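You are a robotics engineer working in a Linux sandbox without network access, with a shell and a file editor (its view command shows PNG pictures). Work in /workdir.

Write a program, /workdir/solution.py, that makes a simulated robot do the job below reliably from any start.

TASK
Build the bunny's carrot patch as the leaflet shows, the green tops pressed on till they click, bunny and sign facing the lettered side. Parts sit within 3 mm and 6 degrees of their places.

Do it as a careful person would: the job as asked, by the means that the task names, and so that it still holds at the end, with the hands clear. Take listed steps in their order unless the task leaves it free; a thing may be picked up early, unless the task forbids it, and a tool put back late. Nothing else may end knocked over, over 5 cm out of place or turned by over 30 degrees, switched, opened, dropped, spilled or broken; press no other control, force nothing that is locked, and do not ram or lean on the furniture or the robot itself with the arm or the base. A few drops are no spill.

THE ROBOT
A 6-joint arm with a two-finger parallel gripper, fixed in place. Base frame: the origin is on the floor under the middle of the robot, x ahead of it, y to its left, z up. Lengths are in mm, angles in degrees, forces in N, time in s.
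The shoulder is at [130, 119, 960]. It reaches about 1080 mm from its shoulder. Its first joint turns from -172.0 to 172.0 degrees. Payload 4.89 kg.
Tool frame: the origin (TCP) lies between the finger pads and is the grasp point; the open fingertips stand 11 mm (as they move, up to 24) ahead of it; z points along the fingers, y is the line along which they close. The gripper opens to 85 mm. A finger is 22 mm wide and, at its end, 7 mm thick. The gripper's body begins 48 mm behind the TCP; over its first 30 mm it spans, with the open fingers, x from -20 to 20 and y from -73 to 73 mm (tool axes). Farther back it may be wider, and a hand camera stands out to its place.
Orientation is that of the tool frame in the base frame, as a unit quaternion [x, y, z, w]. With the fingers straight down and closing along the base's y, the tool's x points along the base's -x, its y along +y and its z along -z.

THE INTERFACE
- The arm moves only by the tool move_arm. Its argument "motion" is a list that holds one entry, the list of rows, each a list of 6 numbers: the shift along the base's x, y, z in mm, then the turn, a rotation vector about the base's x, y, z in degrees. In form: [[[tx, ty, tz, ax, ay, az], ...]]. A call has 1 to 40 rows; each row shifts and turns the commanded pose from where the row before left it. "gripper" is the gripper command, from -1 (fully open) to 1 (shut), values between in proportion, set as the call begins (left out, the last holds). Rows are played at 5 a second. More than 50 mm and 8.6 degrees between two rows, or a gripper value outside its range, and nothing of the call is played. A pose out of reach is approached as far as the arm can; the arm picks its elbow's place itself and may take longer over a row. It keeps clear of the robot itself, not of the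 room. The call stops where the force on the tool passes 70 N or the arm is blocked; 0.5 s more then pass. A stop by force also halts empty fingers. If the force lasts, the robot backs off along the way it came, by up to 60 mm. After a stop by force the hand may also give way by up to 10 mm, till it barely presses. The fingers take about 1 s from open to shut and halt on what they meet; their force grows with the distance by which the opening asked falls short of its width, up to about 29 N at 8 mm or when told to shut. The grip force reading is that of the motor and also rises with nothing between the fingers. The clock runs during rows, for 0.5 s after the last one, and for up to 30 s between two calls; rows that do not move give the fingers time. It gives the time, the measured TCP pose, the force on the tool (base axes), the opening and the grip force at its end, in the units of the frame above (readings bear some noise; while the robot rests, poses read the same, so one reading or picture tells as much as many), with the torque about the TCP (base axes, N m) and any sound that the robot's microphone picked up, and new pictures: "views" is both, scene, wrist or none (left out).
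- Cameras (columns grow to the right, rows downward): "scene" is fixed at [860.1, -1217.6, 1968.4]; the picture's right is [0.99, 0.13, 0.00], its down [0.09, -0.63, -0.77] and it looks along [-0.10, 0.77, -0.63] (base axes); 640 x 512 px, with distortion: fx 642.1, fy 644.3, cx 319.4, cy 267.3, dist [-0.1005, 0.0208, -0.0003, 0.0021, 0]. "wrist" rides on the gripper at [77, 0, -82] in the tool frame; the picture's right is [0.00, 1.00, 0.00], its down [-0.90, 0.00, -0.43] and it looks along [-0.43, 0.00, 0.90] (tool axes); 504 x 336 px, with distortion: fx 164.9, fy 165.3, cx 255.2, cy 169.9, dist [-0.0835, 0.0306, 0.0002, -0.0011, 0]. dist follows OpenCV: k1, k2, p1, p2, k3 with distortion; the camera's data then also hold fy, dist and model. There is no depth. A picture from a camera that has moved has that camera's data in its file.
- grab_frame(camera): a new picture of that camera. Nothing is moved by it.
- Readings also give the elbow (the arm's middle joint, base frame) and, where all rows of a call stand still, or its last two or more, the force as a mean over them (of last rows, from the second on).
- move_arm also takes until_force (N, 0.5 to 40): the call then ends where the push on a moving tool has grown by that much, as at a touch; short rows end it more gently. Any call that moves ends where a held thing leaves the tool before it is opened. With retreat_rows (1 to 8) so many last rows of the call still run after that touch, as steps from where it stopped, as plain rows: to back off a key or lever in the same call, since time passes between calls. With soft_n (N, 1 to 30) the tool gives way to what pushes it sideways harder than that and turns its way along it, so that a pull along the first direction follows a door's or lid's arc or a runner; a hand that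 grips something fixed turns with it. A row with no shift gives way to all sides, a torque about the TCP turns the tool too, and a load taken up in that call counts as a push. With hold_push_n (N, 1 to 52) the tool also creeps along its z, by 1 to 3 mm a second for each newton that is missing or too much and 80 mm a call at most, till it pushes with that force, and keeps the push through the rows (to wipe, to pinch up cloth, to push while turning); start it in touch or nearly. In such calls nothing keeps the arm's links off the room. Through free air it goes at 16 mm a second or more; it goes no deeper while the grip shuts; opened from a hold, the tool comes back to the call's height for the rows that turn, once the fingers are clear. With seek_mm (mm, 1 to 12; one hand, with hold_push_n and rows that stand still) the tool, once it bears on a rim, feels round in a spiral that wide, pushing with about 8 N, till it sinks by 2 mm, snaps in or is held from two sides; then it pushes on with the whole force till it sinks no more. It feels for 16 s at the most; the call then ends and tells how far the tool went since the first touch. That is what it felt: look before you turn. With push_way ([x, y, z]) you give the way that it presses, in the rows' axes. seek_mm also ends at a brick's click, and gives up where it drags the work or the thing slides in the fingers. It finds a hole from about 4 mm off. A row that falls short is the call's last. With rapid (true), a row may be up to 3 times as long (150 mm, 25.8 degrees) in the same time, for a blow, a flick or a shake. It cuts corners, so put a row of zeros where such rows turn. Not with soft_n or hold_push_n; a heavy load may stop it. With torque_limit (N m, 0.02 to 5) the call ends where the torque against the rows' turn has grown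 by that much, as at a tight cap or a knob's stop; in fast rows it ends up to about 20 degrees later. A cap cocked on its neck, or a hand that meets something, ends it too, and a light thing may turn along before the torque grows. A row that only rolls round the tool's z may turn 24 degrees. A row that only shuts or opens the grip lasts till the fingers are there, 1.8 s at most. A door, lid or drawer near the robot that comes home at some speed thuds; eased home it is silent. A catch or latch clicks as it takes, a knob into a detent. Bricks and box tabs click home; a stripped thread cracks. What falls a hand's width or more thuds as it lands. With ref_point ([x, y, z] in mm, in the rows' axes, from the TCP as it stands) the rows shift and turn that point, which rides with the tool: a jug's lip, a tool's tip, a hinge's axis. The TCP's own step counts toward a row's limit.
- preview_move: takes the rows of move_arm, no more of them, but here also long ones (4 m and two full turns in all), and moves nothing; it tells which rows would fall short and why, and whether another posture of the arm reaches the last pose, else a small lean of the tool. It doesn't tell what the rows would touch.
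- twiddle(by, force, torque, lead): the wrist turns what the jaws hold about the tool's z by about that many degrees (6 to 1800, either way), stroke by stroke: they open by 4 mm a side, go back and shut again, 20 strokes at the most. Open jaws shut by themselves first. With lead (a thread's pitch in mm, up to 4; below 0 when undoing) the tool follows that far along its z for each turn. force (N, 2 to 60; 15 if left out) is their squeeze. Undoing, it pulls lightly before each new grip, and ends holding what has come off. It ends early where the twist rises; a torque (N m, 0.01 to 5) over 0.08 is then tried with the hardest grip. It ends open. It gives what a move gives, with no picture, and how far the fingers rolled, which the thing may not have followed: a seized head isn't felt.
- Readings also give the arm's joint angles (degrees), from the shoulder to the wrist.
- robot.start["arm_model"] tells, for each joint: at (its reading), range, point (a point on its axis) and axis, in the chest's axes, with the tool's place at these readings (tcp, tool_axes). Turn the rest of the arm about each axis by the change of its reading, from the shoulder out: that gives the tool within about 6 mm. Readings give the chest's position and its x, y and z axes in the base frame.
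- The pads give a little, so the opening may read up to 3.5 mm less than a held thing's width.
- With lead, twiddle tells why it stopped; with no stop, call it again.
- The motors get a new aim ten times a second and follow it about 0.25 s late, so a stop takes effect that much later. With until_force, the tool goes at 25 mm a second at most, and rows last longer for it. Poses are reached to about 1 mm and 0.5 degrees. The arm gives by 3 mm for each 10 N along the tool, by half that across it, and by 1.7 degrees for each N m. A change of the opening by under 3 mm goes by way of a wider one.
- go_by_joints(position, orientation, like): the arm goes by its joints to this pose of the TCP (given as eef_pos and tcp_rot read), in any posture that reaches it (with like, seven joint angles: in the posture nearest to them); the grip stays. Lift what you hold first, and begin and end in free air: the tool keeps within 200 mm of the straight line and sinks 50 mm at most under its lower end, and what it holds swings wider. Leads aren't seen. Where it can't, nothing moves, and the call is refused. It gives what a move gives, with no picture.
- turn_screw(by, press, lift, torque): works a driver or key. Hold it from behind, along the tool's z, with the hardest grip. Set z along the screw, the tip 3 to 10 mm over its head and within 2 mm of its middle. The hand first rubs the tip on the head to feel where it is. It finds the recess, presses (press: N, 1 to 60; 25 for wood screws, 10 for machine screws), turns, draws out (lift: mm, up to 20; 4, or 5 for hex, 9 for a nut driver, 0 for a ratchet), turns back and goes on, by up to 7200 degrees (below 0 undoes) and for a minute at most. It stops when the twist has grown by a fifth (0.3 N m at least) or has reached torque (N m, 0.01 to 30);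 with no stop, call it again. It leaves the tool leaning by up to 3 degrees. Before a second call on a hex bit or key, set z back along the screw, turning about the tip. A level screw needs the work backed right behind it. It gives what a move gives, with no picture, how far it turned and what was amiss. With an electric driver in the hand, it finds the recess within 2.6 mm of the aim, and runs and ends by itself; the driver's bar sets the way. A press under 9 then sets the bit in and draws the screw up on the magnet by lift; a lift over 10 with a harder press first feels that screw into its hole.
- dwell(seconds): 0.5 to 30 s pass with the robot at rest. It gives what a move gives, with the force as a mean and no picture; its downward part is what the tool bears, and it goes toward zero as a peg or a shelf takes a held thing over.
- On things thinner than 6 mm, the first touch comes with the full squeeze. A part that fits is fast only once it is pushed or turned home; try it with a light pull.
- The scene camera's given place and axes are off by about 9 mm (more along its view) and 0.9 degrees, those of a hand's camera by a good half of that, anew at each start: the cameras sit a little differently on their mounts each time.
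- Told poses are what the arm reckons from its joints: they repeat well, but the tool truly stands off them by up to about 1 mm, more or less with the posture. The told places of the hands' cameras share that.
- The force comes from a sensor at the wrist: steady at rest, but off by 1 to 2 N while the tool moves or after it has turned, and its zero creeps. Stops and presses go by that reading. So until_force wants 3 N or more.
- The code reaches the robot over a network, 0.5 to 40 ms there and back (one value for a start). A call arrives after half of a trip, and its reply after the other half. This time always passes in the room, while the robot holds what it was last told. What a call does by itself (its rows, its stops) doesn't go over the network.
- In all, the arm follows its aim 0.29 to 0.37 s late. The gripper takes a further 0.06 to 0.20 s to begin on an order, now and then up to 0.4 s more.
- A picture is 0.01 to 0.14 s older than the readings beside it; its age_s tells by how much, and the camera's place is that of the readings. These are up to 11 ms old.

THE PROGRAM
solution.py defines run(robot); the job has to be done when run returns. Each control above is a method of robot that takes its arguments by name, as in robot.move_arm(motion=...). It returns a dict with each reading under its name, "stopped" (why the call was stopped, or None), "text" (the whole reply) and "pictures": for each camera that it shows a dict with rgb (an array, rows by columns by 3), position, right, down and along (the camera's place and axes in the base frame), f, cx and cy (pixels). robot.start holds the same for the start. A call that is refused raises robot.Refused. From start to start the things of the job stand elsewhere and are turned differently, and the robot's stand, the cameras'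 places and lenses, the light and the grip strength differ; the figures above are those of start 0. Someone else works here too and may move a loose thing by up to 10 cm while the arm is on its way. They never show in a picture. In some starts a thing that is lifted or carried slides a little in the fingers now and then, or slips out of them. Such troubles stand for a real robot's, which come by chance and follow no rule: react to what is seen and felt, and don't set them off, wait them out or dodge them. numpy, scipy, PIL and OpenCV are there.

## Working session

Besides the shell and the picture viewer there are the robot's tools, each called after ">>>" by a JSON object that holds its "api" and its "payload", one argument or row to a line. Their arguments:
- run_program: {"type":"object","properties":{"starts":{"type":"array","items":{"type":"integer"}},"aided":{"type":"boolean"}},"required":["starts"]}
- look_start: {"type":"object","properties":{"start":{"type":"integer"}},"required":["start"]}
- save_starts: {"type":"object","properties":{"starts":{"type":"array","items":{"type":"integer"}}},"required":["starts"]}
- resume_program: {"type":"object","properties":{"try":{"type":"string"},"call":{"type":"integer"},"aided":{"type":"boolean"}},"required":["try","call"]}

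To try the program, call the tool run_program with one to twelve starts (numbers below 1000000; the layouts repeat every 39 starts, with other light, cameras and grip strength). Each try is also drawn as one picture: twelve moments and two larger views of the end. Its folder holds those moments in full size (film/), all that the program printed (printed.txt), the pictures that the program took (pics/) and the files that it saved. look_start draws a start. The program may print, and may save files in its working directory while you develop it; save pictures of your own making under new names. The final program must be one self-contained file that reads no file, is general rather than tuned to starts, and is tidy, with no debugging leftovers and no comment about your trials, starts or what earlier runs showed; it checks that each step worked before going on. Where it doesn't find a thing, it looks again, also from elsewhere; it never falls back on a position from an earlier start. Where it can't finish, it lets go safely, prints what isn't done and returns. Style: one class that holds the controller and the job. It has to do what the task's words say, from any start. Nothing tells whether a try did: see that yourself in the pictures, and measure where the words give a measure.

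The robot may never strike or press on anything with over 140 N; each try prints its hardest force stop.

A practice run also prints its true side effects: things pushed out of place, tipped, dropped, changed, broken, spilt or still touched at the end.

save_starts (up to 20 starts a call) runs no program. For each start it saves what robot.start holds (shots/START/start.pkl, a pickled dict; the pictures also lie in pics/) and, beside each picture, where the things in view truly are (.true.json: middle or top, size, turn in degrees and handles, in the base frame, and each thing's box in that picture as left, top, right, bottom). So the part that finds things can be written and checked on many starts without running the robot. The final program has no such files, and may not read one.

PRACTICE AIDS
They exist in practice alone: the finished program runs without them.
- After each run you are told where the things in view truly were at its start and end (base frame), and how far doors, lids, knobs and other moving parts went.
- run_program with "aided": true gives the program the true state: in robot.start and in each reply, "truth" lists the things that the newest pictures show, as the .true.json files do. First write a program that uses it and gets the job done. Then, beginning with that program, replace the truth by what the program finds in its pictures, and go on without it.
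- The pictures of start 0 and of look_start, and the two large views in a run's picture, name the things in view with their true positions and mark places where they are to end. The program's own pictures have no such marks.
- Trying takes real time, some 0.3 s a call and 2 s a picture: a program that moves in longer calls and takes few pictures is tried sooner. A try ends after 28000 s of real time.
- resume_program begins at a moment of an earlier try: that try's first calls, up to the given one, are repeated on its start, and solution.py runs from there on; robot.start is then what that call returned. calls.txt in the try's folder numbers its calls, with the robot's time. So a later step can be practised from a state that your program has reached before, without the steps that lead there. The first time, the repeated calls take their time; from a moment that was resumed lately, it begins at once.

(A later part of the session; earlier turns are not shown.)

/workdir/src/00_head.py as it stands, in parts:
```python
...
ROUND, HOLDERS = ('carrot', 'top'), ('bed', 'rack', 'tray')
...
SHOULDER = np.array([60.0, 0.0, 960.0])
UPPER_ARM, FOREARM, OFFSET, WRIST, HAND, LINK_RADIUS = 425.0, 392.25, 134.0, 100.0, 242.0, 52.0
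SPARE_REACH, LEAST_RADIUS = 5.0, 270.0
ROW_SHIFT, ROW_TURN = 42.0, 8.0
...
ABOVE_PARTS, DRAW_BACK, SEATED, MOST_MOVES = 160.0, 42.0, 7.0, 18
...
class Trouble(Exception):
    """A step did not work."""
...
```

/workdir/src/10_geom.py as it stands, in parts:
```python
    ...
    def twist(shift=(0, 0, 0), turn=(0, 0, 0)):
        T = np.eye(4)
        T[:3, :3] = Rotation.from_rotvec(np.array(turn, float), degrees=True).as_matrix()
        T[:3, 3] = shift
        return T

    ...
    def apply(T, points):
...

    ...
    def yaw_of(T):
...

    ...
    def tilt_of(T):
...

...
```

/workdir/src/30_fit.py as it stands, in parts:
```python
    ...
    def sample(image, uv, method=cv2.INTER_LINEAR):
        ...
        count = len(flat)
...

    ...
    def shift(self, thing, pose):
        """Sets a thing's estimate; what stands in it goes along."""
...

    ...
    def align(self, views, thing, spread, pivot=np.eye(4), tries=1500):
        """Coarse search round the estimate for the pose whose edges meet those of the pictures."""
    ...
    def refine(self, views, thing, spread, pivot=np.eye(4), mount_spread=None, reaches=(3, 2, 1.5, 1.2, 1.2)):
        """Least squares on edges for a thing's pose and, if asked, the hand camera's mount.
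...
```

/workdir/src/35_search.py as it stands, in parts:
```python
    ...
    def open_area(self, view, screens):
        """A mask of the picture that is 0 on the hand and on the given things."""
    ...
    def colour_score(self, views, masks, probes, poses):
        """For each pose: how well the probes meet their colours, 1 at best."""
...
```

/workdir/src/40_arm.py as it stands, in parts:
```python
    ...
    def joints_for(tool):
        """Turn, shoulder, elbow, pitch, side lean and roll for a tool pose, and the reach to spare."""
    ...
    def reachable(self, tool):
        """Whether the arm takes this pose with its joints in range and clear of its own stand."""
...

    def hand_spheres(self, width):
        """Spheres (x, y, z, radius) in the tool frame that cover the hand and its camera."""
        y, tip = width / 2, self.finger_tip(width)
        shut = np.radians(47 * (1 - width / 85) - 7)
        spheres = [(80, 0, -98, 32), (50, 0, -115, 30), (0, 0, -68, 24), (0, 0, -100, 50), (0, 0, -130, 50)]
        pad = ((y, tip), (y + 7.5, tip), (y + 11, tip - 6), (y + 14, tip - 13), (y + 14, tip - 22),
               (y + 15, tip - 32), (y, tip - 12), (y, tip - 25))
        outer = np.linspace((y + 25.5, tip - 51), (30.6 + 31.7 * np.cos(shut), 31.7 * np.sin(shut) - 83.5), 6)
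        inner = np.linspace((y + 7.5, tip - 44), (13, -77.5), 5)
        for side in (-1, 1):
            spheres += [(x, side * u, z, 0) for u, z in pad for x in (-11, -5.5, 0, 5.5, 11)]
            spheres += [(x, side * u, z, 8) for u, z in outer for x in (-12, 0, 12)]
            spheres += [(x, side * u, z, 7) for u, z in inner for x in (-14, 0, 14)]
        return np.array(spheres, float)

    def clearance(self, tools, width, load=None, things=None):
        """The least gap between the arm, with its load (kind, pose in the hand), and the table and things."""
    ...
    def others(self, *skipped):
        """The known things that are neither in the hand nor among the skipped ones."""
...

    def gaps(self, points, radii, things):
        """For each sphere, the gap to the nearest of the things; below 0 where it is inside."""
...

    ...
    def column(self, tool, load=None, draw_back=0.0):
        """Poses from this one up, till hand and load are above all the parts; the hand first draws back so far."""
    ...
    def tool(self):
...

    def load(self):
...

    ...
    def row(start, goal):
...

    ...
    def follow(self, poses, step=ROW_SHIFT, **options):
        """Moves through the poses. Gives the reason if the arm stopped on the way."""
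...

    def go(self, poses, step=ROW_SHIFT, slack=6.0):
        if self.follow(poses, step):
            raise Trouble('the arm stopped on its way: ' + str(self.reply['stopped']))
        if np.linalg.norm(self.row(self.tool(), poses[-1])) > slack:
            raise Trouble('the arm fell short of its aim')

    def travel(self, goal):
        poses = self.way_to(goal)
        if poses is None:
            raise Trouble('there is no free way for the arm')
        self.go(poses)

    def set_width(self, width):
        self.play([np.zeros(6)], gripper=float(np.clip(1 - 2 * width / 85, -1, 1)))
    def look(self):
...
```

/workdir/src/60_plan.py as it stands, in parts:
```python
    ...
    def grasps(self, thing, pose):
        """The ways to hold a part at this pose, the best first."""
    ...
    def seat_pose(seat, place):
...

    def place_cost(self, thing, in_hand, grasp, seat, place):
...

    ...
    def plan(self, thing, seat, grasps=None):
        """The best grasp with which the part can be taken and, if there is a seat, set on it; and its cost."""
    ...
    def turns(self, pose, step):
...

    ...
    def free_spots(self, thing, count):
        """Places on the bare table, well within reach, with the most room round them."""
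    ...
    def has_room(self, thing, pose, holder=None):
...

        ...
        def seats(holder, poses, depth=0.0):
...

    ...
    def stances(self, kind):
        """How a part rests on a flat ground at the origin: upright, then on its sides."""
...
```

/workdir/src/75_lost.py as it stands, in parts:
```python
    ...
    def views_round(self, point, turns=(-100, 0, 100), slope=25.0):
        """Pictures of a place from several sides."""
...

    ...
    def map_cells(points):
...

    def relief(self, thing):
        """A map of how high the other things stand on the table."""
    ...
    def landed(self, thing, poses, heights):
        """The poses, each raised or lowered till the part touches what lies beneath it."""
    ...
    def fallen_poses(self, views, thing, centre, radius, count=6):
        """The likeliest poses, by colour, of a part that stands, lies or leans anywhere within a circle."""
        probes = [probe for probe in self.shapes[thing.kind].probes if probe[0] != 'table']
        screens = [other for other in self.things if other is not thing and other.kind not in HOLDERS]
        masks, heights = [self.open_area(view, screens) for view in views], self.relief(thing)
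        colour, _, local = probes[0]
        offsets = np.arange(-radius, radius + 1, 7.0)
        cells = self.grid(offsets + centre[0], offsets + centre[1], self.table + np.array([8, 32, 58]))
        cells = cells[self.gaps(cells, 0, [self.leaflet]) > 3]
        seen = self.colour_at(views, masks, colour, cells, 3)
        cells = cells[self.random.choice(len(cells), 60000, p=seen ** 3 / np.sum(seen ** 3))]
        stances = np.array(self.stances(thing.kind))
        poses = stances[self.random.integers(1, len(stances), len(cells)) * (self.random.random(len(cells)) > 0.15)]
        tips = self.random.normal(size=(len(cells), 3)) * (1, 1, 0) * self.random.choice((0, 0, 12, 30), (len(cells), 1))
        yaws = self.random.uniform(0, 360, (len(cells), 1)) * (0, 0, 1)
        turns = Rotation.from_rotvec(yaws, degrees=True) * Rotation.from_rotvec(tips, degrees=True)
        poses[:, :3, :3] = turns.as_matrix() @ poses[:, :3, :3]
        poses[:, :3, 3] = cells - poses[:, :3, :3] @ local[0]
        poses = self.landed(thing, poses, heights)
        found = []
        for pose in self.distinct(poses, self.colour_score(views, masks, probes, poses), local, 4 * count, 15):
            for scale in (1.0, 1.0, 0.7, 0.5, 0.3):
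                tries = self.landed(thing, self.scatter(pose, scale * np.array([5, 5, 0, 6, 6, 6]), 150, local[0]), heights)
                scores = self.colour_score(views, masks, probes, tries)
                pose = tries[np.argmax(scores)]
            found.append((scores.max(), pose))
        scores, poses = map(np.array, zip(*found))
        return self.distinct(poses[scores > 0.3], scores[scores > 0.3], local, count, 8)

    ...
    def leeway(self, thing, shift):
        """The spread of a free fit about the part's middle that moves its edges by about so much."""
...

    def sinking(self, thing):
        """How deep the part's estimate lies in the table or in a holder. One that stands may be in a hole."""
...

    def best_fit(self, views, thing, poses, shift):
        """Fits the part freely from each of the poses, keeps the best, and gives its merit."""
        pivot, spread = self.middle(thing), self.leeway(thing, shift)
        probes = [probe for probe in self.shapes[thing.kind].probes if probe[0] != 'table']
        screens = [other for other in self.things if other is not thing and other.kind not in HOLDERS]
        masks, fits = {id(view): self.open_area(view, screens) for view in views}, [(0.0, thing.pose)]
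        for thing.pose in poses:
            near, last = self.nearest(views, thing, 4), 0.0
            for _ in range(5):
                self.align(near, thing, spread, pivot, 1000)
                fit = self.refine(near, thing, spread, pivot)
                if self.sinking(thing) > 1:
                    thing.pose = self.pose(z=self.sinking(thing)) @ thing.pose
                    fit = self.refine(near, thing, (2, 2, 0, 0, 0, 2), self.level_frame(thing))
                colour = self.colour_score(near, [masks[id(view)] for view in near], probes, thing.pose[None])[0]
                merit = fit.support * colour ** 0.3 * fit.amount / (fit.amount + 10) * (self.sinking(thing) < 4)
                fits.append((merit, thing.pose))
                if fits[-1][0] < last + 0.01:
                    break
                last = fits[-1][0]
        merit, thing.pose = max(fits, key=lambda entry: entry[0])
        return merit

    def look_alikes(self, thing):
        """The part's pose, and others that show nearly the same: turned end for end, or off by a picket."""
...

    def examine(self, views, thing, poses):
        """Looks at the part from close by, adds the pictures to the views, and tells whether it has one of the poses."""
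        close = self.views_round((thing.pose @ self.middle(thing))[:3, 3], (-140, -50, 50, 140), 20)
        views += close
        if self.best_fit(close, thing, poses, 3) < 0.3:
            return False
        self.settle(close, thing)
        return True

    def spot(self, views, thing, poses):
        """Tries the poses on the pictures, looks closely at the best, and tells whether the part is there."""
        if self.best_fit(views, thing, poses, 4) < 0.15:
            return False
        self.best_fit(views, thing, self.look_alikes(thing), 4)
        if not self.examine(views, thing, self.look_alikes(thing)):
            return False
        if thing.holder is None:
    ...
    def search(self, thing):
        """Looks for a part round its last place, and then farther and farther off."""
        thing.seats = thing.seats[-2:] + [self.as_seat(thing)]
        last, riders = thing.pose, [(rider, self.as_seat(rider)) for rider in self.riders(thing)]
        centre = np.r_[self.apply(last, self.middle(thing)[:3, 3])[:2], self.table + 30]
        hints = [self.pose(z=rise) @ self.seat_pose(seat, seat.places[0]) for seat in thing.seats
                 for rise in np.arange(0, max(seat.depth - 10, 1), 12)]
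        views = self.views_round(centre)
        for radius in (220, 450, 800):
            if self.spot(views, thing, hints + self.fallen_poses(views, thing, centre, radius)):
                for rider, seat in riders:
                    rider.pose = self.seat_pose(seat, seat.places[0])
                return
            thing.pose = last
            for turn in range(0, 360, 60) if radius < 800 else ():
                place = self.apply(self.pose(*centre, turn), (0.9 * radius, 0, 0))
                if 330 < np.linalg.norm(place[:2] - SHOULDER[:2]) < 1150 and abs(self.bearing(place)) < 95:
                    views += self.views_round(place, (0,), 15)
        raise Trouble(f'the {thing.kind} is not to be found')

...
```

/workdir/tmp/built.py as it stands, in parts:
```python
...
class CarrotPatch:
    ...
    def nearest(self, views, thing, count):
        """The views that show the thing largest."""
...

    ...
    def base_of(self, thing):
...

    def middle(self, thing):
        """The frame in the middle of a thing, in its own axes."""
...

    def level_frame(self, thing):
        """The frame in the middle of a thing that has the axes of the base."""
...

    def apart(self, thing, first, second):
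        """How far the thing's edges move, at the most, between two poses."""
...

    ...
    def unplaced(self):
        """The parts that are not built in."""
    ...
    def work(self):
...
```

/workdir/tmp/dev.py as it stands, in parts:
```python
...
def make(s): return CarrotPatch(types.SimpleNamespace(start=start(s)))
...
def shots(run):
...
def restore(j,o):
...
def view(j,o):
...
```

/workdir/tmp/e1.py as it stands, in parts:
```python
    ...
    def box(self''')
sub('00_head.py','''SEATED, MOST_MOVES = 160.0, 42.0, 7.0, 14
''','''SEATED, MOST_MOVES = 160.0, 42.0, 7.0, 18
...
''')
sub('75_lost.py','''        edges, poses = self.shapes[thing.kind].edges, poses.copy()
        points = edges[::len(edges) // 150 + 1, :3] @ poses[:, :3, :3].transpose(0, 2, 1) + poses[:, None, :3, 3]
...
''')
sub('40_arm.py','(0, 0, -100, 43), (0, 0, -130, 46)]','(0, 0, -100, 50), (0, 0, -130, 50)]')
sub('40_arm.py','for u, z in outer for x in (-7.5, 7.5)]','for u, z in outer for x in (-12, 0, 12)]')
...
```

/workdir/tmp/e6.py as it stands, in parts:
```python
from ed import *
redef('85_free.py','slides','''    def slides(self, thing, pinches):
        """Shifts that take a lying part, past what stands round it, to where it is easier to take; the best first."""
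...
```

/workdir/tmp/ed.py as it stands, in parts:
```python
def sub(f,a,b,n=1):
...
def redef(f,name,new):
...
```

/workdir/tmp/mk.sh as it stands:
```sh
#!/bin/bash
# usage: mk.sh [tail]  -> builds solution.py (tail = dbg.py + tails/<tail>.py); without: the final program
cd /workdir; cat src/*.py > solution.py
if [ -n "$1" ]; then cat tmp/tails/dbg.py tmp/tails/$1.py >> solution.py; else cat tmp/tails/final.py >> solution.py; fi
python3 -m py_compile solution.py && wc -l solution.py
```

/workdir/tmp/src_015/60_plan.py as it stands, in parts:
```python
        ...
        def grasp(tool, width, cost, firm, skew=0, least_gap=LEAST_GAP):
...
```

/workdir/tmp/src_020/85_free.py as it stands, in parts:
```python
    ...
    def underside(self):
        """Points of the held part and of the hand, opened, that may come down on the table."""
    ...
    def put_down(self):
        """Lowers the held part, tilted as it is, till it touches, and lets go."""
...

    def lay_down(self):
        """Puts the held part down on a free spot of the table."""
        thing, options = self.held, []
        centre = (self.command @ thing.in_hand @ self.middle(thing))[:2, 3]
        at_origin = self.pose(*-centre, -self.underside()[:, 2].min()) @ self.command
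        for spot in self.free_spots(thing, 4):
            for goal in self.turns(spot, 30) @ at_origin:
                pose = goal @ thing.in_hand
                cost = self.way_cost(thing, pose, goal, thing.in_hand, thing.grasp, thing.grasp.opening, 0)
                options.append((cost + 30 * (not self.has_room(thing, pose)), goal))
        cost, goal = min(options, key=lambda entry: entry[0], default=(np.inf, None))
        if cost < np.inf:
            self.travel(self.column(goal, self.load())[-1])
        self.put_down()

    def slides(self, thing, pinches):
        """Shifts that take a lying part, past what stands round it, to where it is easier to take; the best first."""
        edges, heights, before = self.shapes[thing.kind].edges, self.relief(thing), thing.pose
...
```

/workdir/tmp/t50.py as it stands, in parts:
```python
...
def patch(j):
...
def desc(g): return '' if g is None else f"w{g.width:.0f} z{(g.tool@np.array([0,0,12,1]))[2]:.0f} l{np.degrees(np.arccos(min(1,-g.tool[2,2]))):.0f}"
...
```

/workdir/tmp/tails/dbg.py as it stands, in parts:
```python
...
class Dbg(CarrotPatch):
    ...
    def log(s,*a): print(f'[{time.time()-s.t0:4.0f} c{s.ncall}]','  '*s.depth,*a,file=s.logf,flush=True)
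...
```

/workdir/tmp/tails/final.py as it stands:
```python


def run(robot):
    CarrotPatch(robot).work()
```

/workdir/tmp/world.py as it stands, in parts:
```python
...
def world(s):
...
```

```bash
cd /workdir; grep -B1 "TROUBLE the arm fell short" runs/02*/log.txt runs/01[6-9]*/log.txt | grep move | cut -c1-420
```

```text
runs/020_start140/log.txt-[2531 c514]        move t1659 6  -> [703.8, -716.9, 799.6] err [ 0.9  1.4 -6.6  0.6  0.6 -0.1] F [0.2, 0.1, -0.3] T [0.01, 0.0, -0.02] w 32.0 0.1  
runs/020_start140/log.txt-[2565 c523]        move t1690 6  -> [723.8, -694.0, 815.9] err [ 1.2  1.1 -6.7  0.4  0.4  0. ] F [-0.2, -0.2, -0.7] T [0.01, -0.05, 0.02] w 32.8 0.1  
runs/020_start38/log.txt-[2711 c748]        move t1976 6  -> [434.2, -404.6, 856.0] err [ 33.4 -21.  -15.5   0.    0.    0. ] F [0.2, 0.0, 0.4] T [0.03, 0.06, 0.0] w 29.2 0.0  {'out of reach, approached as far as the arm can': "row 1 (row 1: the arm would meet the robot's body; short by 8.0 mm and 0.0 degrees)"}
runs/017_start23/log.txt-[1244 c295]      move t638 5  -> [551.4, -630.8, 814.3] err [-8.   9.1 -0.5 -0.1 -0.3  0. ] F [0.2, 0.4, -0.1] T [-0.06, 0.02, 0.04] w 38.9 0.1  {'out of reach, approached as far as the arm can': 'row 4 (row 4: joint 3 at its end (1 is at the shoulder); short by 12.0 mm and 0.0 degrees)'}
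runs/017_start5/log.txt-[1405 c363]      move t725 23  -> [235.6, -475.1, 797.1] err [ -64.1   -0.  -125.    55.1  -54.4  -78. ] F [0.1, -0.1, -0.1] T [0.03, -0.01, 0.02] w 28.8 0.0  {'out of reach, approached as far as the arm can': "row 1 (row 1: the arm would meet the robot's body; short by 6.0 mm and 0.0 degrees)"}
runs/017_start5/log.txt-[1410 c364]      move t728 23  -> [235.6, -475.1, 797.1] err [ -64.1   -0.  -125.    55.1  -54.4  -78. ] F [-0.1, -0.1, 0.1] T [0.02, -0.01, 0.02] w 28.8 0.0  {'out of reach, approached as far as the arm can': "row 1 (row 1: the arm would meet the robot's body; short by 6.0 mm and 0.0 degrees)"}
runs/017_start5/log.txt-[1415 c365]      move t730 23  -> [235.6, -475.1, 797.1] err [ -64.1   -0.  -125.    55.1  -54.4  -78. ] F [-0.3, 0.1, -0.3] T [0.01, -0.07, 0.0] w 28.8 0.0  {'out of reach, approached as far as the arm can': "row 1 (row 1: the arm would meet the robot's body; short by 6.0 mm and 0.0 degrees)"}
```

```bash
cd /workdir; cat tmp/plan_old_a.txt tmp/plan_old_b.txt | grep -v '^[0-9]* lo:bed(40 w6 z38 l16 s5)$'; cat > tmp/e2.py <<'EOF'
from ed import *
redef('40_arm.py','go','''
    def go(self, poses, step=ROW_SHIFT, slack=6.0):
        """Moves through the poses; it is trouble if the arm does not come within the slack of the last."""
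        for way in (poses, poses[-1:]):
            if self.follow(way, step):
                raise Trouble('the arm stopped on its way: ' + str(self.reply['stopped']))
            miss = np.linalg.norm(self.row(self.tool(), poses[-1]))
            if miss <= slack:
                return
            if miss > 25:
                break
        raise Trouble('the arm fell short of its aim')
''')
redef('85_free.py','lay_down','''
    def lay_down(self):
        """Puts the held part down on a free spot of the table."""
        thing, options = self.held, []
        centre = (self.command @ thing.in_hand @ self.middle(thing))[:2, 3]
        at_origin = self.pose(*-centre, -self.underside()[:, 2].min()) @ self.command
        for spot in self.free_spots(thing, 4):
            for goal in self.turns(spot, 30) @ at_origin:
                way = self.column(goal, self.load()) + self.column(goal, None, DRAW_BACK)
                if all(self.reachable(step) for step in way):
                    gap = self.clearance([self.pose(z=8) @ step for step in way], thing.grasp.opening)
                    roll = abs(self.joints_for(goal)[0][5])
                    options.append((min(gap, 10) + 30 * self.has_room(thing, goal @ thing.in_hand) - roll / 200, goal))
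        if options:
            self.travel(self.column(max(options, key=lambda entry: entry[0])[1], self.load())[-1])
        self.put_down()
''')
redef('75_lost.py','best_fit','''
    def flattened(self, thing, heights):
        """The pose nearest to the part's estimate in which it rests flat on what is beneath its middle."""
        up = max((stance[2, :3] for stance in self.stances(thing.kind)), key=lambda axis: axis @ thing.pose[2, :3])
        turn = Rotation.align_vectors([(0, 0, 1)], [thing.pose[:3, :3] @ up])[0].as_rotvec(degrees=True)
        pivot = self.level_frame(thing)
        flat = thing.pose @ pivot @ self.twist(turn=turn) @ np.linalg.inv(pivot)
        under = self.sample(heights, self.map_cells(self.apply(flat, [pivot[:3, 3]])), cv2.INTER_NEAREST)[0]
        return self.pose(z=self.table + under - self.apply(flat, self.shapes[thing.kind].edges[:, :3])[:, 2].min()) @ flat

    def best_fit(self, views, thing, poses, shift):
        """Fits the part from each of the poses, freely and resting flat; keeps the best, and gives its merit."""
        def rate(fit, bonus=0.0):
            colour = self.colour_score(near, [masks[id(view)] for view in near], probes, thing.pose[None])[0]
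            afloat = thing.pose[2, 3] - self.landed(thing, thing.pose[None], widened)[0, 2, 3] > 4
            likely = (self.sinking(thing) < 4) * (0.7 if afloat else 1.0)
            fits.append(((fit.support + bonus) * colour ** 0.3 * fit.amount / (fit.amount + 10) * likely, thing.pose))
            return fits[-1][0]

        pivot, spread, heights = self.middle(thing), self.leeway(thing, shift), self.relief(thing)
        widened = cv2.dilate(heights, np.ones((3, 3), np.uint8))
        probes = [probe for probe in self.shapes[thing.kind].probes if probe[0] != 'table']
        screens = [other for other in self.things if other is not thing and other.kind not in HOLDERS]
        masks, fits = {id(view): self.open_area(view, screens) for view in views}, [(0.0, thing.pose)]
        for start in poses:
            thing.pose = start
            near, last = self.nearest(views, thing, 4), 0.0
            for _ in range(5):
                self.align(near, thing, spread, pivot, 1000)
                fit = self.refine(near, thing, spread, pivot)
                if self.sinking(thing) > 1:
                    thing.pose = self.pose(z=self.sinking(thing)) @ thing.pose
                    fit = self.refine(near, thing, (2, 2, 0, 0, 0, 2), self.level_frame(thing))
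                if rate(fit) < last + 0.01:
                    break
                last = fits[-1][0]
            for thing.pose in (thing.pose, start):
                thing.pose = self.flattened(thing, heights)
                spin = 0 if thing.kind == 'carrot' and self.tilt_of(thing.pose) < 5 else spread[3:].max()
                rate(self.fit(near, thing, (shift, shift, 0, 0, 0, spin), self.level_frame(thing)), 0.06)
        merit, thing.pose = max(fits, key=lambda entry: entry[0])
        return merit
''')
redef('75_lost.py','settle','''
    def settle(self, thing):
        """Makes the estimate of a part exact if it is in one of its seats."""
        thing.holder, thing.depth, middle = None, 0.0, self.middle(thing)[:3, 3]
        for seat in thing.seats:
            pose = self.seat_pose(seat, seat.places[0])
            turned = self.turns(pose, 5 if thing.kind in ROUND else 180)
            if seat.holder is not None and self.tilt_of(pose) < 5 and \\
                    np.linalg.norm(self.apply(pose, middle) - self.apply(thing.pose, middle)) < 4 and \\
                    min(self.apart(thing, other, thing.pose) for other in turned) < 10:
                thing.pose, thing.holder, thing.depth = pose, seat.holder, seat.depth
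                return
''')
redef('75_lost.py','examine','''
    def examine(self, views, thing, poses):
        """Looks at the part from close by, adds the pictures to the views, and tells whether it is there."""
        centre = (thing.pose @ self.middle(thing))[:3, 3]
        close = self.views_round(centre, (-140, -50, 50, 140), 20)
        if not close:
            return False
        views += close
        merit = self.best_fit(close, thing, poses, 3)
        if merit < 0.6:
            self.best_fit(close, thing, [thing.pose] + self.fallen_poses(close, thing, centre, 50), 3)
            merit = self.best_fit(close, thing, self.look_alikes(thing), 3)
        if merit >= 0.3:
            self.settle(thing)
        return merit >= 0.3
''')
sub('75_lost.py','''        cells = cells[self.gaps(cells, 0, [self.leaflet]) > 3]
''','''        cells = cells[(self.gaps(cells, 0, [self.leaflet]) > 3) & (np.hypot(*(cells - SHOULDER).T[:2]) < FARTHEST)]
        if not len(cells):
            return []
''')
sub('00_head.py','SPARE_REACH, LEAST_RADIUS = 5.0, 270.0','SPARE_REACH, LEAST_RADIUS, FARTHEST = 5.0, 270.0, 1150.0')
sub('75_lost.py','< 1150 and abs','< FARTHEST and abs')
sub('75_lost.py','self.random.choice(len(cells), 60000, p=','self.random.choice(len(cells), min(60000, 25 * len(cells)), p=')
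EOF
cd tmp && python3 e2.py; cd ..
cat > tmp/t51.py <<'EOF'
from dev import *
import re,time,json,os
KIND={'wooden carrot':'carrot','wooden bunny':'bunny','carrot top':'top','carrot sign':'sign','short picket fence':'short fence','long picket fence':'long fence'}
def cases(run):
    out=[]; shots=[]; blocks=[]
    for l in open(f'/workdir/runs/{run}/log.txt'):
        if 'SEARCH' in l: blocks=[]; shots=[]
        m=re.search(r'shot (\d+)$',l)
        if m and 'SEARCH' not in l: shots.append(int(m[1]))
        if '> best_fit' in l and shots: blocks.append(shots); shots=[]
        m=re.search(r'FOUND (\w+(?: fence)?) (\w+) .* vs \[(.*)\] yaw.*tilt ([\d.]+)/(\d+)',l)
        if m and blocks: out.append((m[1],blocks[-1],max(abs(float(x)) for x in m[3].split()),abs(float(m[4])-int(m[5]))))
    return out
def extract():
    os.makedirs('/workdir/tmp/cases',exist_ok=True); n=0
    for d in sorted(glob.glob('/workdir/runs/020_*')):
        run=d.split('/')[-1]; C=cases(run)
        if not C: continue
        S=shots(run)
        for kind,sh,e,dt in C:
            if sh[-1]>=len(S): continue
            T=[S[k] for k in sh]
            for o in T: o['pictures'].pop('scene',None)
            pickle.dump((run,kind,sh,e,dt,T),open(f'/workdir/tmp/cases/{n:03d}.pkl','wb')); n+=1
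    print(n)
def case(n):
    run,kind,sh,e,dt,T=pickle.load(open(f'/workdir/tmp/cases/{n:03d}.pkl','rb'))
    j=make(int(run.split('start')[1])%39); restore(j,T[-1]); V=[view(j,o) for o in T]
    ts=[t for t in j.things if t.kind==kind and t.lost] or [t for t in j.things if t.kind==kind and j.tilt_of(t.pose)>20] or [t for t in j.things if t.kind==kind]
    return j,ts[0],V,T,run,e,dt
if __name__=='__main__':
  if sys.argv[1]=='x': extract(); sys.exit()
  for n in map(int,sys.argv[1:]):
    j,t,V,T,run,e,dt=case(n); j.views_round=lambda *a,**k:V; t0=time.time()
    ms=[]; bf=j.best_fit
    def f(*a): ms.append(round(bf(*a),2)); return ms[-1]
    j.best_fit=f
    ok=j.examine([],t,j.look_alikes(t))
    c=j.apply(t.pose,(0,0,j.shapes[t.kind].high[2]/2)); X=[x for o in T for x in o['truth'] if KIND.get(x['name'])==t.kind]
    x=min(X,key=lambda x:np.linalg.norm(np.array(x['centre'])-c)); tilt=np.degrees(np.arccos(np.clip(t.pose[2,2],-1,1)))
    e2=np.abs(c-x['centre']).max(); dt2=abs(tilt-x['tilt'])
    print(n,run[9:],t.kind,f'old {e:.1f} {dt:.0f} new {e2:.1f} {dt2:.0f} tilt {x["tilt"]}',*ms,f'{time.time()-t0:.0f}s','BAD'*int(e2>3 or dt2>5),'WASBAD'*int(e>3 or dt>5),'' if ok else 'NOTFOUND',flush=True)
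EOF
python3 tmp/t51.py x
```

```text
10 bu:bed(49 w13 z116 l40) lo:bed(40 w6 z38 l16 s5)
13 ca:bed(39 w26 z56 l32) lo:bed(40 w6 z38 l16 s5)
20 ca:FAIL lo:bed(40 w6 z38 l16 s5)
21 ca:bed(25 w26 z56 l32) lo:bed(40 w6 z38 l16 s5)
23 bu:bed(32 w13 z116 l32) lo:bed(40 w6 z38 l16 s5)
24 ca:bed(26 w26 z56 l32) lo:bed(40 w6 z38 l16 s5)
25 bu:bed(23 w34 z85 l40) lo:bed(40 w6 z38 l16 s5)
33 ca:bed(25 w26 z56 l32) lo:bed(40 w6 z38 l16 s5)
36 ca:tabl(40 w26 z56 l56)>bed(6 w26 z56 l8) lo:bed(40 w6 z38 l16 s5)
93
```

```bash
cd /workdir; export OMP_NUM_THREADS=1 OPENBLAS_NUM_THREADS=1; (python3 tmp/t50.py 0 10 13 20 21 23 24 25 33 36 2 > tmp/plan_new.txt 2>&1 &  sleep 4; timeout 540 python3 tmp/t51.py $(seq 0 92) > tmp/reg_a.txt 2>&1; wait); cat tmp/plan_new.txt; cat tmp/reg_a.txt
```

```text
Still running in the background as job /tmp/bash_jobs.1000/8c89ef92efa1 (pid 3981).
```

```bash
cd /workdir; sleep 20; cat tmp/plan_new.txt; cat tmp/reg_a.txt
```

```text
0 lo:bed(46 w6 z46 l24 s5)
10 bu:bed(49 w13 z116 l40) lo:bed(45 w6 z46 l24 s5)
13 ca:bed(45 w26 z56 l24) lo:bed(46 w6 z46 l24 s5)
20 ca:FAIL lo:bed(46 w6 z46 l24 s5)
21 ca:bed(31 w26 z56 l32) lo:bed(46 w6 z46 l24 s5)
23 bu:bed(32 w13 z116 l32) lo:bed(46 w6 z46 l24 s5)
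24 ca:bed(32 w26 z56 l32) lo:bed(46 w6 z46 l24 s5)
25 bu:bed(28 w34 z85 l40) lo:bed(46 w6 z46 l24 s5)
33 ca:bed(31 w26 z56 l32) lo:bed(46 w6 z46 l24 s5)
36 ca:FAIL lo:bed(46 w6 z46 l24 s5)
0 13 short fence old 0.9 0 new 0.9 0 tilt 90 0.74 5s   
1 13 bunny old 1.2 0 new 1.2 0 tilt 90 0.67 2s   
2 13 bunny old 0.6 0 new 0.6 0 tilt 90 0.62 2s   
3 13 carrot old 633.6 72 new 637.4 73 tilt 0 0.33 0.35 0.35 2s BAD WASBAD 
4 13 top old 0.5 0 new 0.4 0 tilt 0 0.73 5s   
5 140 short fence old 1.0 0 new 0.7 1 tilt 0 0.56 0.55 0.56 15s   
6 140 short fence old 0.6 0 new 0.6 0 tilt 88 0.67 5s   
7 140 carrot old 19.1 50 new 1.2 0 tilt 85 0.29 0.46 0.46 8s  WASBAD 
8 140 bunny old 1.4 0 new 1.4 0 tilt 90 0.61 2s   
9 140 bunny old 0.6 0 new 0.6 0 tilt 90 0.59 0.59 0.58 10s   
10 140 bunny old 0.6 0 new 0.6 0 tilt 90 0.59 0.59 0.59 9s   
11 140 carrot old 24.1 62 new 25.1 65 tilt 85 0.31 0.38 0.37 10s BAD WASBAD 
12 140 bunny old 1.0 0 new 1.0 0 tilt 90 0.6 2s   
13 140 carrot old 17.9 50 new 1.3 0 tilt 85 0.34 0.44 0.44 10s  WASBAD 
14 140 carrot old 22.2 57 new 0.9 0 tilt 85 0.29 0.47 0.47 9s  WASBAD 
15 140 carrot old 22.0 57 new 1.4 0 tilt 85 0.36 0.43 0.41 8s  WASBAD 
16 140 carrot old 22.3 57 new 1.2 0 tilt 85 0.31 0.44 0.42 8s  WASBAD 
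17 140 carrot old 6.8 10 new 1.2 0 tilt 85 0.41 0.47 0.42 8s  WASBAD 
18 140 carrot old 19.2 52 new 19.8 52 tilt 85 0.35 0.35 0.36 9s BAD WASBAD 
19 140 carrot old 2.4 0 new 0.9 0 tilt 85 0.49 0.49 0.49 9s   
20 140 carrot old 0.4 0 new 0.4 0 tilt 85 0.56 0.58 0.57 8s   
21 140 top old 1.3 2 new 1.3 2 tilt 87 0.44 0.43 0.44 17s   
22 140 top old 1.4 2 new 1.4 2 tilt 87 0.56 0.56 0.55 17s   
23 140 top old 2.1 1 new 2.2 1 tilt 7 0.47 0.47 0.47 14s   
24 19 short fence old 0.9 0 new 0.4 0 tilt 0 0.48 0.48 0.48 14s   
25 19 short fence old 2.0 6 new 0.3 0 tilt 6 0.53 0.54 0.53 10s  WASBAD 
26 19 carrot old 0.8 0 new 0.8 0 tilt 85 0.5 0.5 0.49 7s   
27 19 carrot old 0.8 0 new 0.8 0 tilt 85 0.5 0.5 0.5 8s   
28 19 carrot old 0.8 0 new 0.8 0 tilt 85 0.49 0.51 0.49 7s   
29 19 carrot old 0.8 0 new 0.8 0 tilt 85 0.57 0.57 0.56 8s   
30 19 top old 0.3 2 new 2.0 8 tilt 87 0.38 0.45 0.37 14s BAD  
31 2 short fence old 1.4 0 new 0.3 0 tilt 0 0.63 4s   
32 2 bunny old 0.6 0 new 0.6 0 tilt 0 0.74 1s   
33 2 bunny old 0.5 0 new 0.5 0 tilt 95 0.73 1s   
34 2 bunny old 1.2 0 new 1.2 1 tilt 93 0.72 1s   
35 2 bunny old 1.1 0 new 1.1 0 tilt 90 0.7 1s   
36 2 top old 1.2 0 new 1.2 0 tilt 0 0.71 4s   
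37 2 long fence old 0.5 0 new 0.5 0 tilt 4 0.68 4s   
38 23 sign old 1.0 0 new 1.0 0 tilt 84 0.64 1s   
39 23 carrot old 0.8 0 new 0.9 0 tilt 85 0.57 0.58 0.58 8s   
40 26 long fence old 2.2 8 new 0.9 0 tilt 8 0.62 5s  WASBAD 
41 26 carrot old 0.4 0 new 0.9 0 tilt 85 0.51 0.52 0.52 8s   
42 26 carrot old 2.2 0 new 1.3 0 tilt 85 0.41 0.44 0.41 8s   
43 26 carrot old 13.1 28 new 2.2 3 tilt 66 0.36 0.47 0.47 7s  WASBAD 
44 26 carrot old 2.2 4 new 2.4 3 tilt 66 0.48 0.47 0.49 7s   
45 26 carrot old 0.4 0 new 0.4 0 tilt 85 0.47 0.48 0.47 7s   
46 26 long fence old 0.7 0 new 0.7 0 tilt 4 0.57 0.57 0.57 16s   
47 3 long fence old 4.9 179 new 4.7 180 tilt 0 0.5 0.51 0.5 17s BAD WASBAD 
48 3 short fence old 1.3 0 new 0.6 1 tilt 0 0.49 0.49 0.49 15s   
49 33 long fence old 1.2 0 new 1.2 0 tilt 90 0.75 5s   
50 33 bunny old 0.9 0 new 0.9 0 tilt 0 0.6 1s   
51 33 carrot old 1.6 0 new 1.6 0 tilt 85 0.59 0.59 0.59 8s   
52 33 top old 15.3 37 new 1.2 1 tilt 86 0.4 0.4 0.4 14s  WASBAD 
53 33 top old 2.4 1 new 1.2 1 tilt 86 0.43 0.44 0.43 15s   
54 33 long fence old 1.1 0 new 1.1 0 tilt 90 0.71 5s   
55 38 sign old 0.8 0 new 0.9 0 tilt 97 0.74 1s   
56 38 sign old 1.0 0 new 1.0 0 tilt 97 0.76 1s   
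57 38 sign old 0.3 0 new 0.3 0 tilt 90 0.83 1s   
58 38 sign old 0.4 0 new 0.3 0 tilt 90 0.85 1s   
59 38 sign old 0.5 0 new 0.5 0 tilt 90 0.85 1s   
60 38 sign old 0.3 0 new 0.3 0 tilt 90 0.83 2s   
61 38 sign old 0.5 0 new 0.5 0 tilt 90 0.83 1s   
62 38 sign old 0.3 0 new 0.1 0 tilt 90 0.83 1s   
63 38 sign old 0.2 0 new 0.2 0 tilt 90 0.84 1s   
64 38 sign old 0.3 0 new 0.3 0 tilt 90 0.83 1s   
65 38 sign old 0.7 0 new 0.5 0 tilt 90 0.83 1s   
66 38 bunny old 9.8 0 new 1.5 0 tilt 90 0.75 1s  WASBAD 
67 38 bunny old 9.6 1 new 1.0 0 tilt 90 0.78 1s  WASBAD 
68 38 bunny old 0.8 0 new 0.8 0 tilt 82 0.72 1s   
69 38 top old 6.4 20 new 0.5 2 tilt 87 0.73 5s  WASBAD 
70 38 top old 0.5 2 new 0.5 2 tilt 87 0.74 7s   
71 38 long fence old 0.4 0 new 0.4 0 tilt 4 0.63 4s   
72 62 sign old 1.2 0 new 1.1 0 tilt 164 0.63 1s   
73 62 sign old 0.2 0 new 0.4 0 tilt 90 0.61 1s   
74 62 sign old 0.3 0 new 0.3 0 tilt 90 0.62 1s   
75 62 bunny old 1.4 0 new 1.4 0 tilt 90 0.58 0.58 0.58 9s   
76 62 bunny old 0.9 0 new 0.9 0 tilt 90 0.58 0.58 0.59 8s   
77 62 bunny old 1.3 0 new 1.3 0 tilt 90 0.62 1s   
78 62 carrot old 803.4 108 new 805.1 108 tilt 0 0.28 0.27 0.28 1s BAD WASBAD NOTFOUND
79 62 top old 0.6 2 new 0.6 2 tilt 87 0.56 0.56 0.56 15s   
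80 62 long fence old 0.4 0 new 0.4 0 tilt 90 0.73 5s   
81 62 long fence old 0.5 1 new 0.5 1 tilt 82 0.7 5s   
82 62 long fence old 0.3 1 new 0.3 1 tilt 85 0.7 5s   
```

```bash
cd /workdir; cat > tmp/t52.py <<'EOF'
from t50 import *
j=world(0); patch(j)
steps=[]
for kind,seat in j.steps():
    t=[p for p in j.unplaced() if p.kind==kind][0]
    if len(steps)<11: t.pose,t.holder=j.seat_pose(seat,seat.places[0]),seat.holder
    steps.append(kind)
for g in j.grasps(t,t.pose):
    if g.cost>22 : break
    for pl in seat.places:
        if pl.short not in (0,5,10): continue
        pose=j.pose(z=pl.short)@j.seat_pose(seat,pl); tool=pose@np.linalg.inv(g.in_hand)
        if not j.reachable(tool): continue
        S=j.hand_spheres(g.width+8); P=j.apply(tool,S[:,:3])
        best=min(((j.gaps(P,S[:,3],[o]).min(),o.kind,S[np.argmin(j.gaps(P,S[:,3],[o]))]) for o in j.others(t)),key=lambda e:e[0])
        if best[0]>0: print(desc(g),'x',g.tool[0,3].round(),pl.short,f'{best[0]:.1f}',best[1],best[2].round(),round(j.place_cost(t,g.in_hand,g,seat,pl),1))
EOF
python3 tmp/t52.py | sort | uniq | head -50; tail -n 10 tmp/reg_a.txt
```

```text
w6 z38 l16 x -72.0 0 1.0 top [ 12.  32. -27.   8.] inf
w6 z38 l16 x -72.0 0 1.0 top [ 12. -32. -27.   8.] inf
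w6 z38 l16 x -72.0 0 1.0 top [-12.  32. -27.   8.] inf
w6 z38 l16 x -72.0 0 1.0 top [-12. -32. -27.   8.] inf
w6 z38 l16 x -72.0 10 1.0 top [ 12.  32. -27.   8.] inf
w6 z38 l16 x -72.0 10 1.0 top [ 12. -32. -27.   8.] inf
w6 z38 l16 x -72.0 10 1.0 top [-12.  32. -27.   8.] inf
w6 z38 l16 x -72.0 10 1.0 top [-12. -32. -27.   8.] inf
w6 z38 l16 x -72.0 5 1.0 top [ 12.  32. -27.   8.] inf
w6 z38 l16 x -72.0 5 1.0 top [ 12. -32. -27.   8.] inf
w6 z38 l16 x -72.0 5 1.0 top [-12.  32. -27.   8.] inf
w6 z38 l16 x -72.0 5 1.0 top [-12. -32. -27.   8.] inf
w6 z38 l16 x 72.0 0 1.0 top [ 12.  32. -27.   8.] inf
w6 z38 l16 x 72.0 0 1.0 top [ 12. -32. -27.   8.] inf
w6 z38 l16 x 72.0 0 1.0 top [-12.  32. -27.   8.] inf
w6 z38 l16 x 72.0 0 1.0 top [-12. -32. -27.   8.] inf
w6 z38 l16 x 72.0 10 1.0 top [ 12.  32. -27.   8.] inf
w6 z38 l16 x 72.0 10 1.0 top [ 12. -32. -27.   8.] inf
w6 z38 l16 x 72.0 10 1.0 top [-12.  32. -27.   8.] inf
w6 z38 l16 x 72.0 10 1.0 top [-12. -32. -27.   8.] inf
w6 z38 l16 x 72.0 5 1.0 top [ 12.  32. -27.   8.] inf
w6 z38 l16 x 72.0 5 1.0 top [ 12. -32. -27.   8.] inf
w6 z38 l16 x 72.0 5 1.0 top [-12.  32. -27.   8.] inf
w6 z38 l16 x 72.0 5 1.0 top [-12. -32. -27.   8.] inf
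w6 z38 l24 x -74.0 0 0.2 bed [ 14.  14. -20.   7.] inf
w6 z38 l24 x -74.0 0 0.2 bed [ 14. -14. -20.   7.] inf
w6 z38 l24 x -74.0 0 0.2 bed [-14.  14. -20.   7.] inf
w6 z38 l24 x -74.0 0 0.2 bed [-14. -14. -20.   7.] inf
w6 z38 l24 x -74.0 10 5.7 bed [-11.   7.  -1.   0.] 22.5
w6 z38 l24 x -74.0 10 5.7 bed [-11.   7.  -1.   0.] 23.1
w6 z38 l24 x -74.0 10 5.7 bed [11. -7. -1.  0.] 22.6
w6 z38 l24 x -74.0 10 5.7 bed [11. -7. -1.  0.] 25.1
w6 z38 l24 x -74.0 5 4.5 bed [ 14.  14. -20.   7.] 28.2
w6 z38 l24 x -74.0 5 4.5 bed [ 14. -14. -20.   7.] 25.7
w6 z38 l24 x -74.0 5 4.5 bed [-14.  14. -20.   7.] 26.1
w6 z38 l24 x -74.0 5 4.5 bed [-14. -14. -20.   7.] 25.6
w6 z38 l24 x 74.0 0 0.2 bed [ 14.  14. -20.   7.] inf
w6 z38 l24 x 74.0 0 0.2 bed [ 14. -14. -20.   7.] inf
w6 z38 l24 x 74.0 0 0.2 bed [-14.  14. -20.   7.] inf
w6 z38 l24 x 74.0 0 0.2 bed [-14. -14. -20.   7.] inf
w6 z38 l24 x 74.0 10 5.7 bed [-11.   7.  -1.   0.] 22.5
w6 z38 l24 x 74.0 10 5.7 bed [-11.   7.  -1.   0.] 23.1
w6 z38 l24 x 74.0 10 5.7 bed [11. -7. -1.  0.] 22.6
w6 z38 l24 x 74.0 10 5.7 bed [11. -7. -1.  0.] 25.1
w6 z38 l24 x 74.0 5 4.5 bed [ 14.  14. -20.   7.] 28.2
w6 z38 l24 x 74.0 5 4.5 bed [ 14. -14. -20.   7.] 25.7
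w6 z38 l24 x 74.0 5 4.5 bed [-14.  14. -20.   7.] 26.1
w6 z38 l24 x 74.0 5 4.5 bed [-14. -14. -20.   7.] 25.6
w6 z38 l32 x -75.0 10 4.8 bed [-11.  -7.  -1.   0.] 31.9
w6 z38 l32 x -75.0 10 4.8 bed [-11.  -7.  -1.   0.] 32.5
73 62 sign old 0.2 0 new 0.4 0 tilt 90 0.61 1s   
74 62 sign old 0.3 0 new 0.3 0 tilt 90 0.62 1s   
75 62 bunny old 1.4 0 new 1.4 0 tilt 90 0.58 0.58 0.58 9s   
76 62 bunny old 0.9 0 new 0.9 0 tilt 90 0.58 0.58 0.59 8s   
77 62 bunny old 1.3 0 new 1.3 0 tilt 90 0.62 1s   
78 62 carrot old 803.4 108 new 805.1 108 tilt 0 0.28 0.27 0.28 1s BAD WASBAD NOTFOUND
79 62 top old 0.6 2 new 0.6 2 tilt 87 0.56 0.56 0.56 15s   
80 62 long fence old 0.4 0 new 0.4 0 tilt 90 0.73 5s   
81 62 long fence old 0.5 1 new 0.5 1 tilt 82 0.7 5s   
82 62 long fence old 0.3 1 new 0.3 1 tilt 85 0.7 5s   
```

```bash
cd /workdir; cat > tmp/e3.py <<'EOF'
from ed import *
sub('40_arm.py','''            spheres += [(x, side * u, z, 8) for u, z in outer for x in (-12, 0, 12)]''','''            spheres += [(x, side * u, z, 8) for u, z in outer for x in ((-7.5, 7.5) if z > -48 else (-12, 0, 12))]''')
EOF
cd tmp; python3 e3.py; cd ..; cat > tmp/t53.py <<'EOF'
from t50 import *
import plot
for s in (20,36):
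    j=world(s); patch(j)
    print(s,'leaflet',j.leaflet.pose[:2,3],j.yaw_of(j.leaflet.pose),'bed',j.bed.pose[:2,3])
    for t in j.things:
        if t.kind in('carrot','bunny'): print(t.kind,t.pose[:2,3].round(),np.linalg.norm(t.pose[:2,3]-(60,0)).round(),j.gaps(t.pose[None,:3,3]+(0,0,40),0,[j.leaflet]).round(),j.plan(t,None)[1])
EOF
sed -i '/^import plot/d' tmp/t53.py; export OMP_NUM_THREADS=1 OPENBLAS_NUM_THREADS=1; (python3 tmp/t50.py 0 36 & sleep 3; python3 tmp/t53.py; wait); grep -h "plan carrot" runs/018_start36/log.txt runs/016_start20/log.txt | cut -c1-150
```

```text
20 leaflet [ 813. -272.] -90.0 bed [ 553. -272.]
carrot [ 769. -486.] 860.0 [2.] 70.0
carrot [ 414. -568.] 669.0 [200.] 0.08308348550261374
carrot [ 484. -709.] 826.0 [200.] 0.017272368115186617
bunny [ 414. -475.] 592.0 [200.] 0.16188749021258897
36 leaflet [ 851. -420.] -90.0 bed [ 584. -420.]
carrot [ 821. -676.] 1018.0 [44.] 70.0
carrot [ 729. -419.] 789.0 [38.] 0.044163581200973426
carrot [ 494. -571.] 717.0 [200.] 0.1473465444001676
bunny [ 522. -805.] 928.0 [200.] 5.596861255775315
0 lo:bed(40 w6 z38 l16 s5)
36 ca:tabl(40 w26 z56 l56)>bed(6 w26 z56 l8) lo:bed(40 w6 z38 l16 s5)
[ 325 c121]    plan carrot [ 729. -420.] -> bed 4 (26.4, array([ 0.,  0., 68.]), 0)
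[ 334 c121]    plan carrot [ 494. -572.] -> bed 4 (26.4, array([ 0.,  0., 68.]), 0)
[ 338 c121]    plan carrot [ 821. -677.] -> bed 12 (26.4, array([-6.,  3., 66.]), 32)
[ 348 c121]    plan carrot [ 729. -420.] -> bed 4 (26.4, array([ 0.,  0., 68.]), 0)
[ 436 c138]    plan carrot [ 494. -572.] -> bed 10 (26.4, array([ 1., -5., 57.]), 24)
[ 441 c138]    plan carrot [ 821. -677.] -> bed 13 (26.4, array([-6.,  2., 56.]), 32)
[ 466 c138]    plan carrot [ 494. -572.] -> bed 10 (26.4, array([ 1., -5., 57.]), 24)
[ 508 c155]    plan carrot [ 821. -677.] -> bed 25 (26.4, array([-6.,  3., 66.]), 32)
[ 437 c121]    plan carrot [ 483. -709.] -> bed 3 (26.4, array([ 0.,  0., 68.]), 0)
[ 440 c121]    plan carrot [ 413. -567.] -> bed 3 (26.4, array([ 0.,  0., 68.]), 0)
[ 442 c121]    plan carrot [ 769. -487.] -> bed 3 (26.4, array([ 0.,  0., 68.]), 0)
[ 445 c121]    plan carrot [ 769. -487.] -> bed 3 (26.4, array([ 0.,  0., 68.]), 0)
[ 536 c138]    plan carrot [ 483. -709.] -> bed 9 (26.4, array([-1.,  5., 57.]), 24)
[ 558 c138]    plan carrot [ 413. -567.] -> bed 9 (26.4, array([-1.,  5., 57.]), 24)
[ 594 c138]    plan carrot [ 413. -567.] -> bed 9 (26.4, array([-1.,  5., 57.]), 24)
[ 674 c155]    plan carrot [ 483. -709.] -> bed 6 (26.4, array([-0.,  2., 68.]), 8)
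```

```bash
cd /workdir; cat > tmp/tails/moved.py <<'EOF'
class Mv(Dbg):
    res=''; pending=None
    def fake(s,t):
        for _ in range(200):
            a=s.rng.uniform(0,2*np.pi); d=s.rng.choice([8,15,30,50,70,100,100]); yaw=s.rng.uniform(-25,25)*s.rng.choice([0,1])
            P=s.pose(d*np.cos(a),d*np.sin(a))@t.pose@s.pose(yaw=yaw)
            pts=s.apply(P,s.shapes[t.kind].edges[:,:3])
            if s.gaps(pts,0,[o for o in s.things if s.base_of(o) is not t and o.in_hand is None]).min()>5:
                s.shift(t,P); s.log('INJECT MOVED',t.kind,d,round(yaw)); return
    def advance(s,t,seat):
        if s.pending in('own','other') and s.held is None:
            b=s.base_of(t)
            if s.pending=='other':
                o=[x for x in s.others(b,s.leaflet) if x.holder is None]; b=o[s.rng.integers(len(o))]
            s.pending=None; s.fake(b)
        return super().advance(t,seat)
    def set_down(s,seat):
        if s.pending=='bed': s.pending=None; s.fake(s.bed)
        return super().set_down(seat)
    def install(s,kind,seat):
        s.nsearch=0; n=len(s.res)
        if n in s.when: s.pending=s.rng.choice(['own','own','bed','other'])
        tag=(s.pending or '+')[0] if s.pending!='other' else 'x'
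        try: super().install(kind,seat); s.res+=tag
        except Trouble: s.res+='-'; raise
        except Exception: s.log(traceback.format_exc()); s.res+='E'; raise
def run(robot):
    j=Mv(robot); j.rng=np.random.default_rng(int(np.asarray(robot.start['pictures']['wrist']['rgb']).sum()))
    j.when=j.rng.choice(12,4,replace=False)
    try: j.work()
    except Exception: j.log(traceback.format_exc()); print('EXC',traceback.format_exc()[-120:])
    print(j.res); j.look()
EOF
tmp/mk.sh moved; cp -r src tmp/src_021
```

```text
2219 solution.py
```

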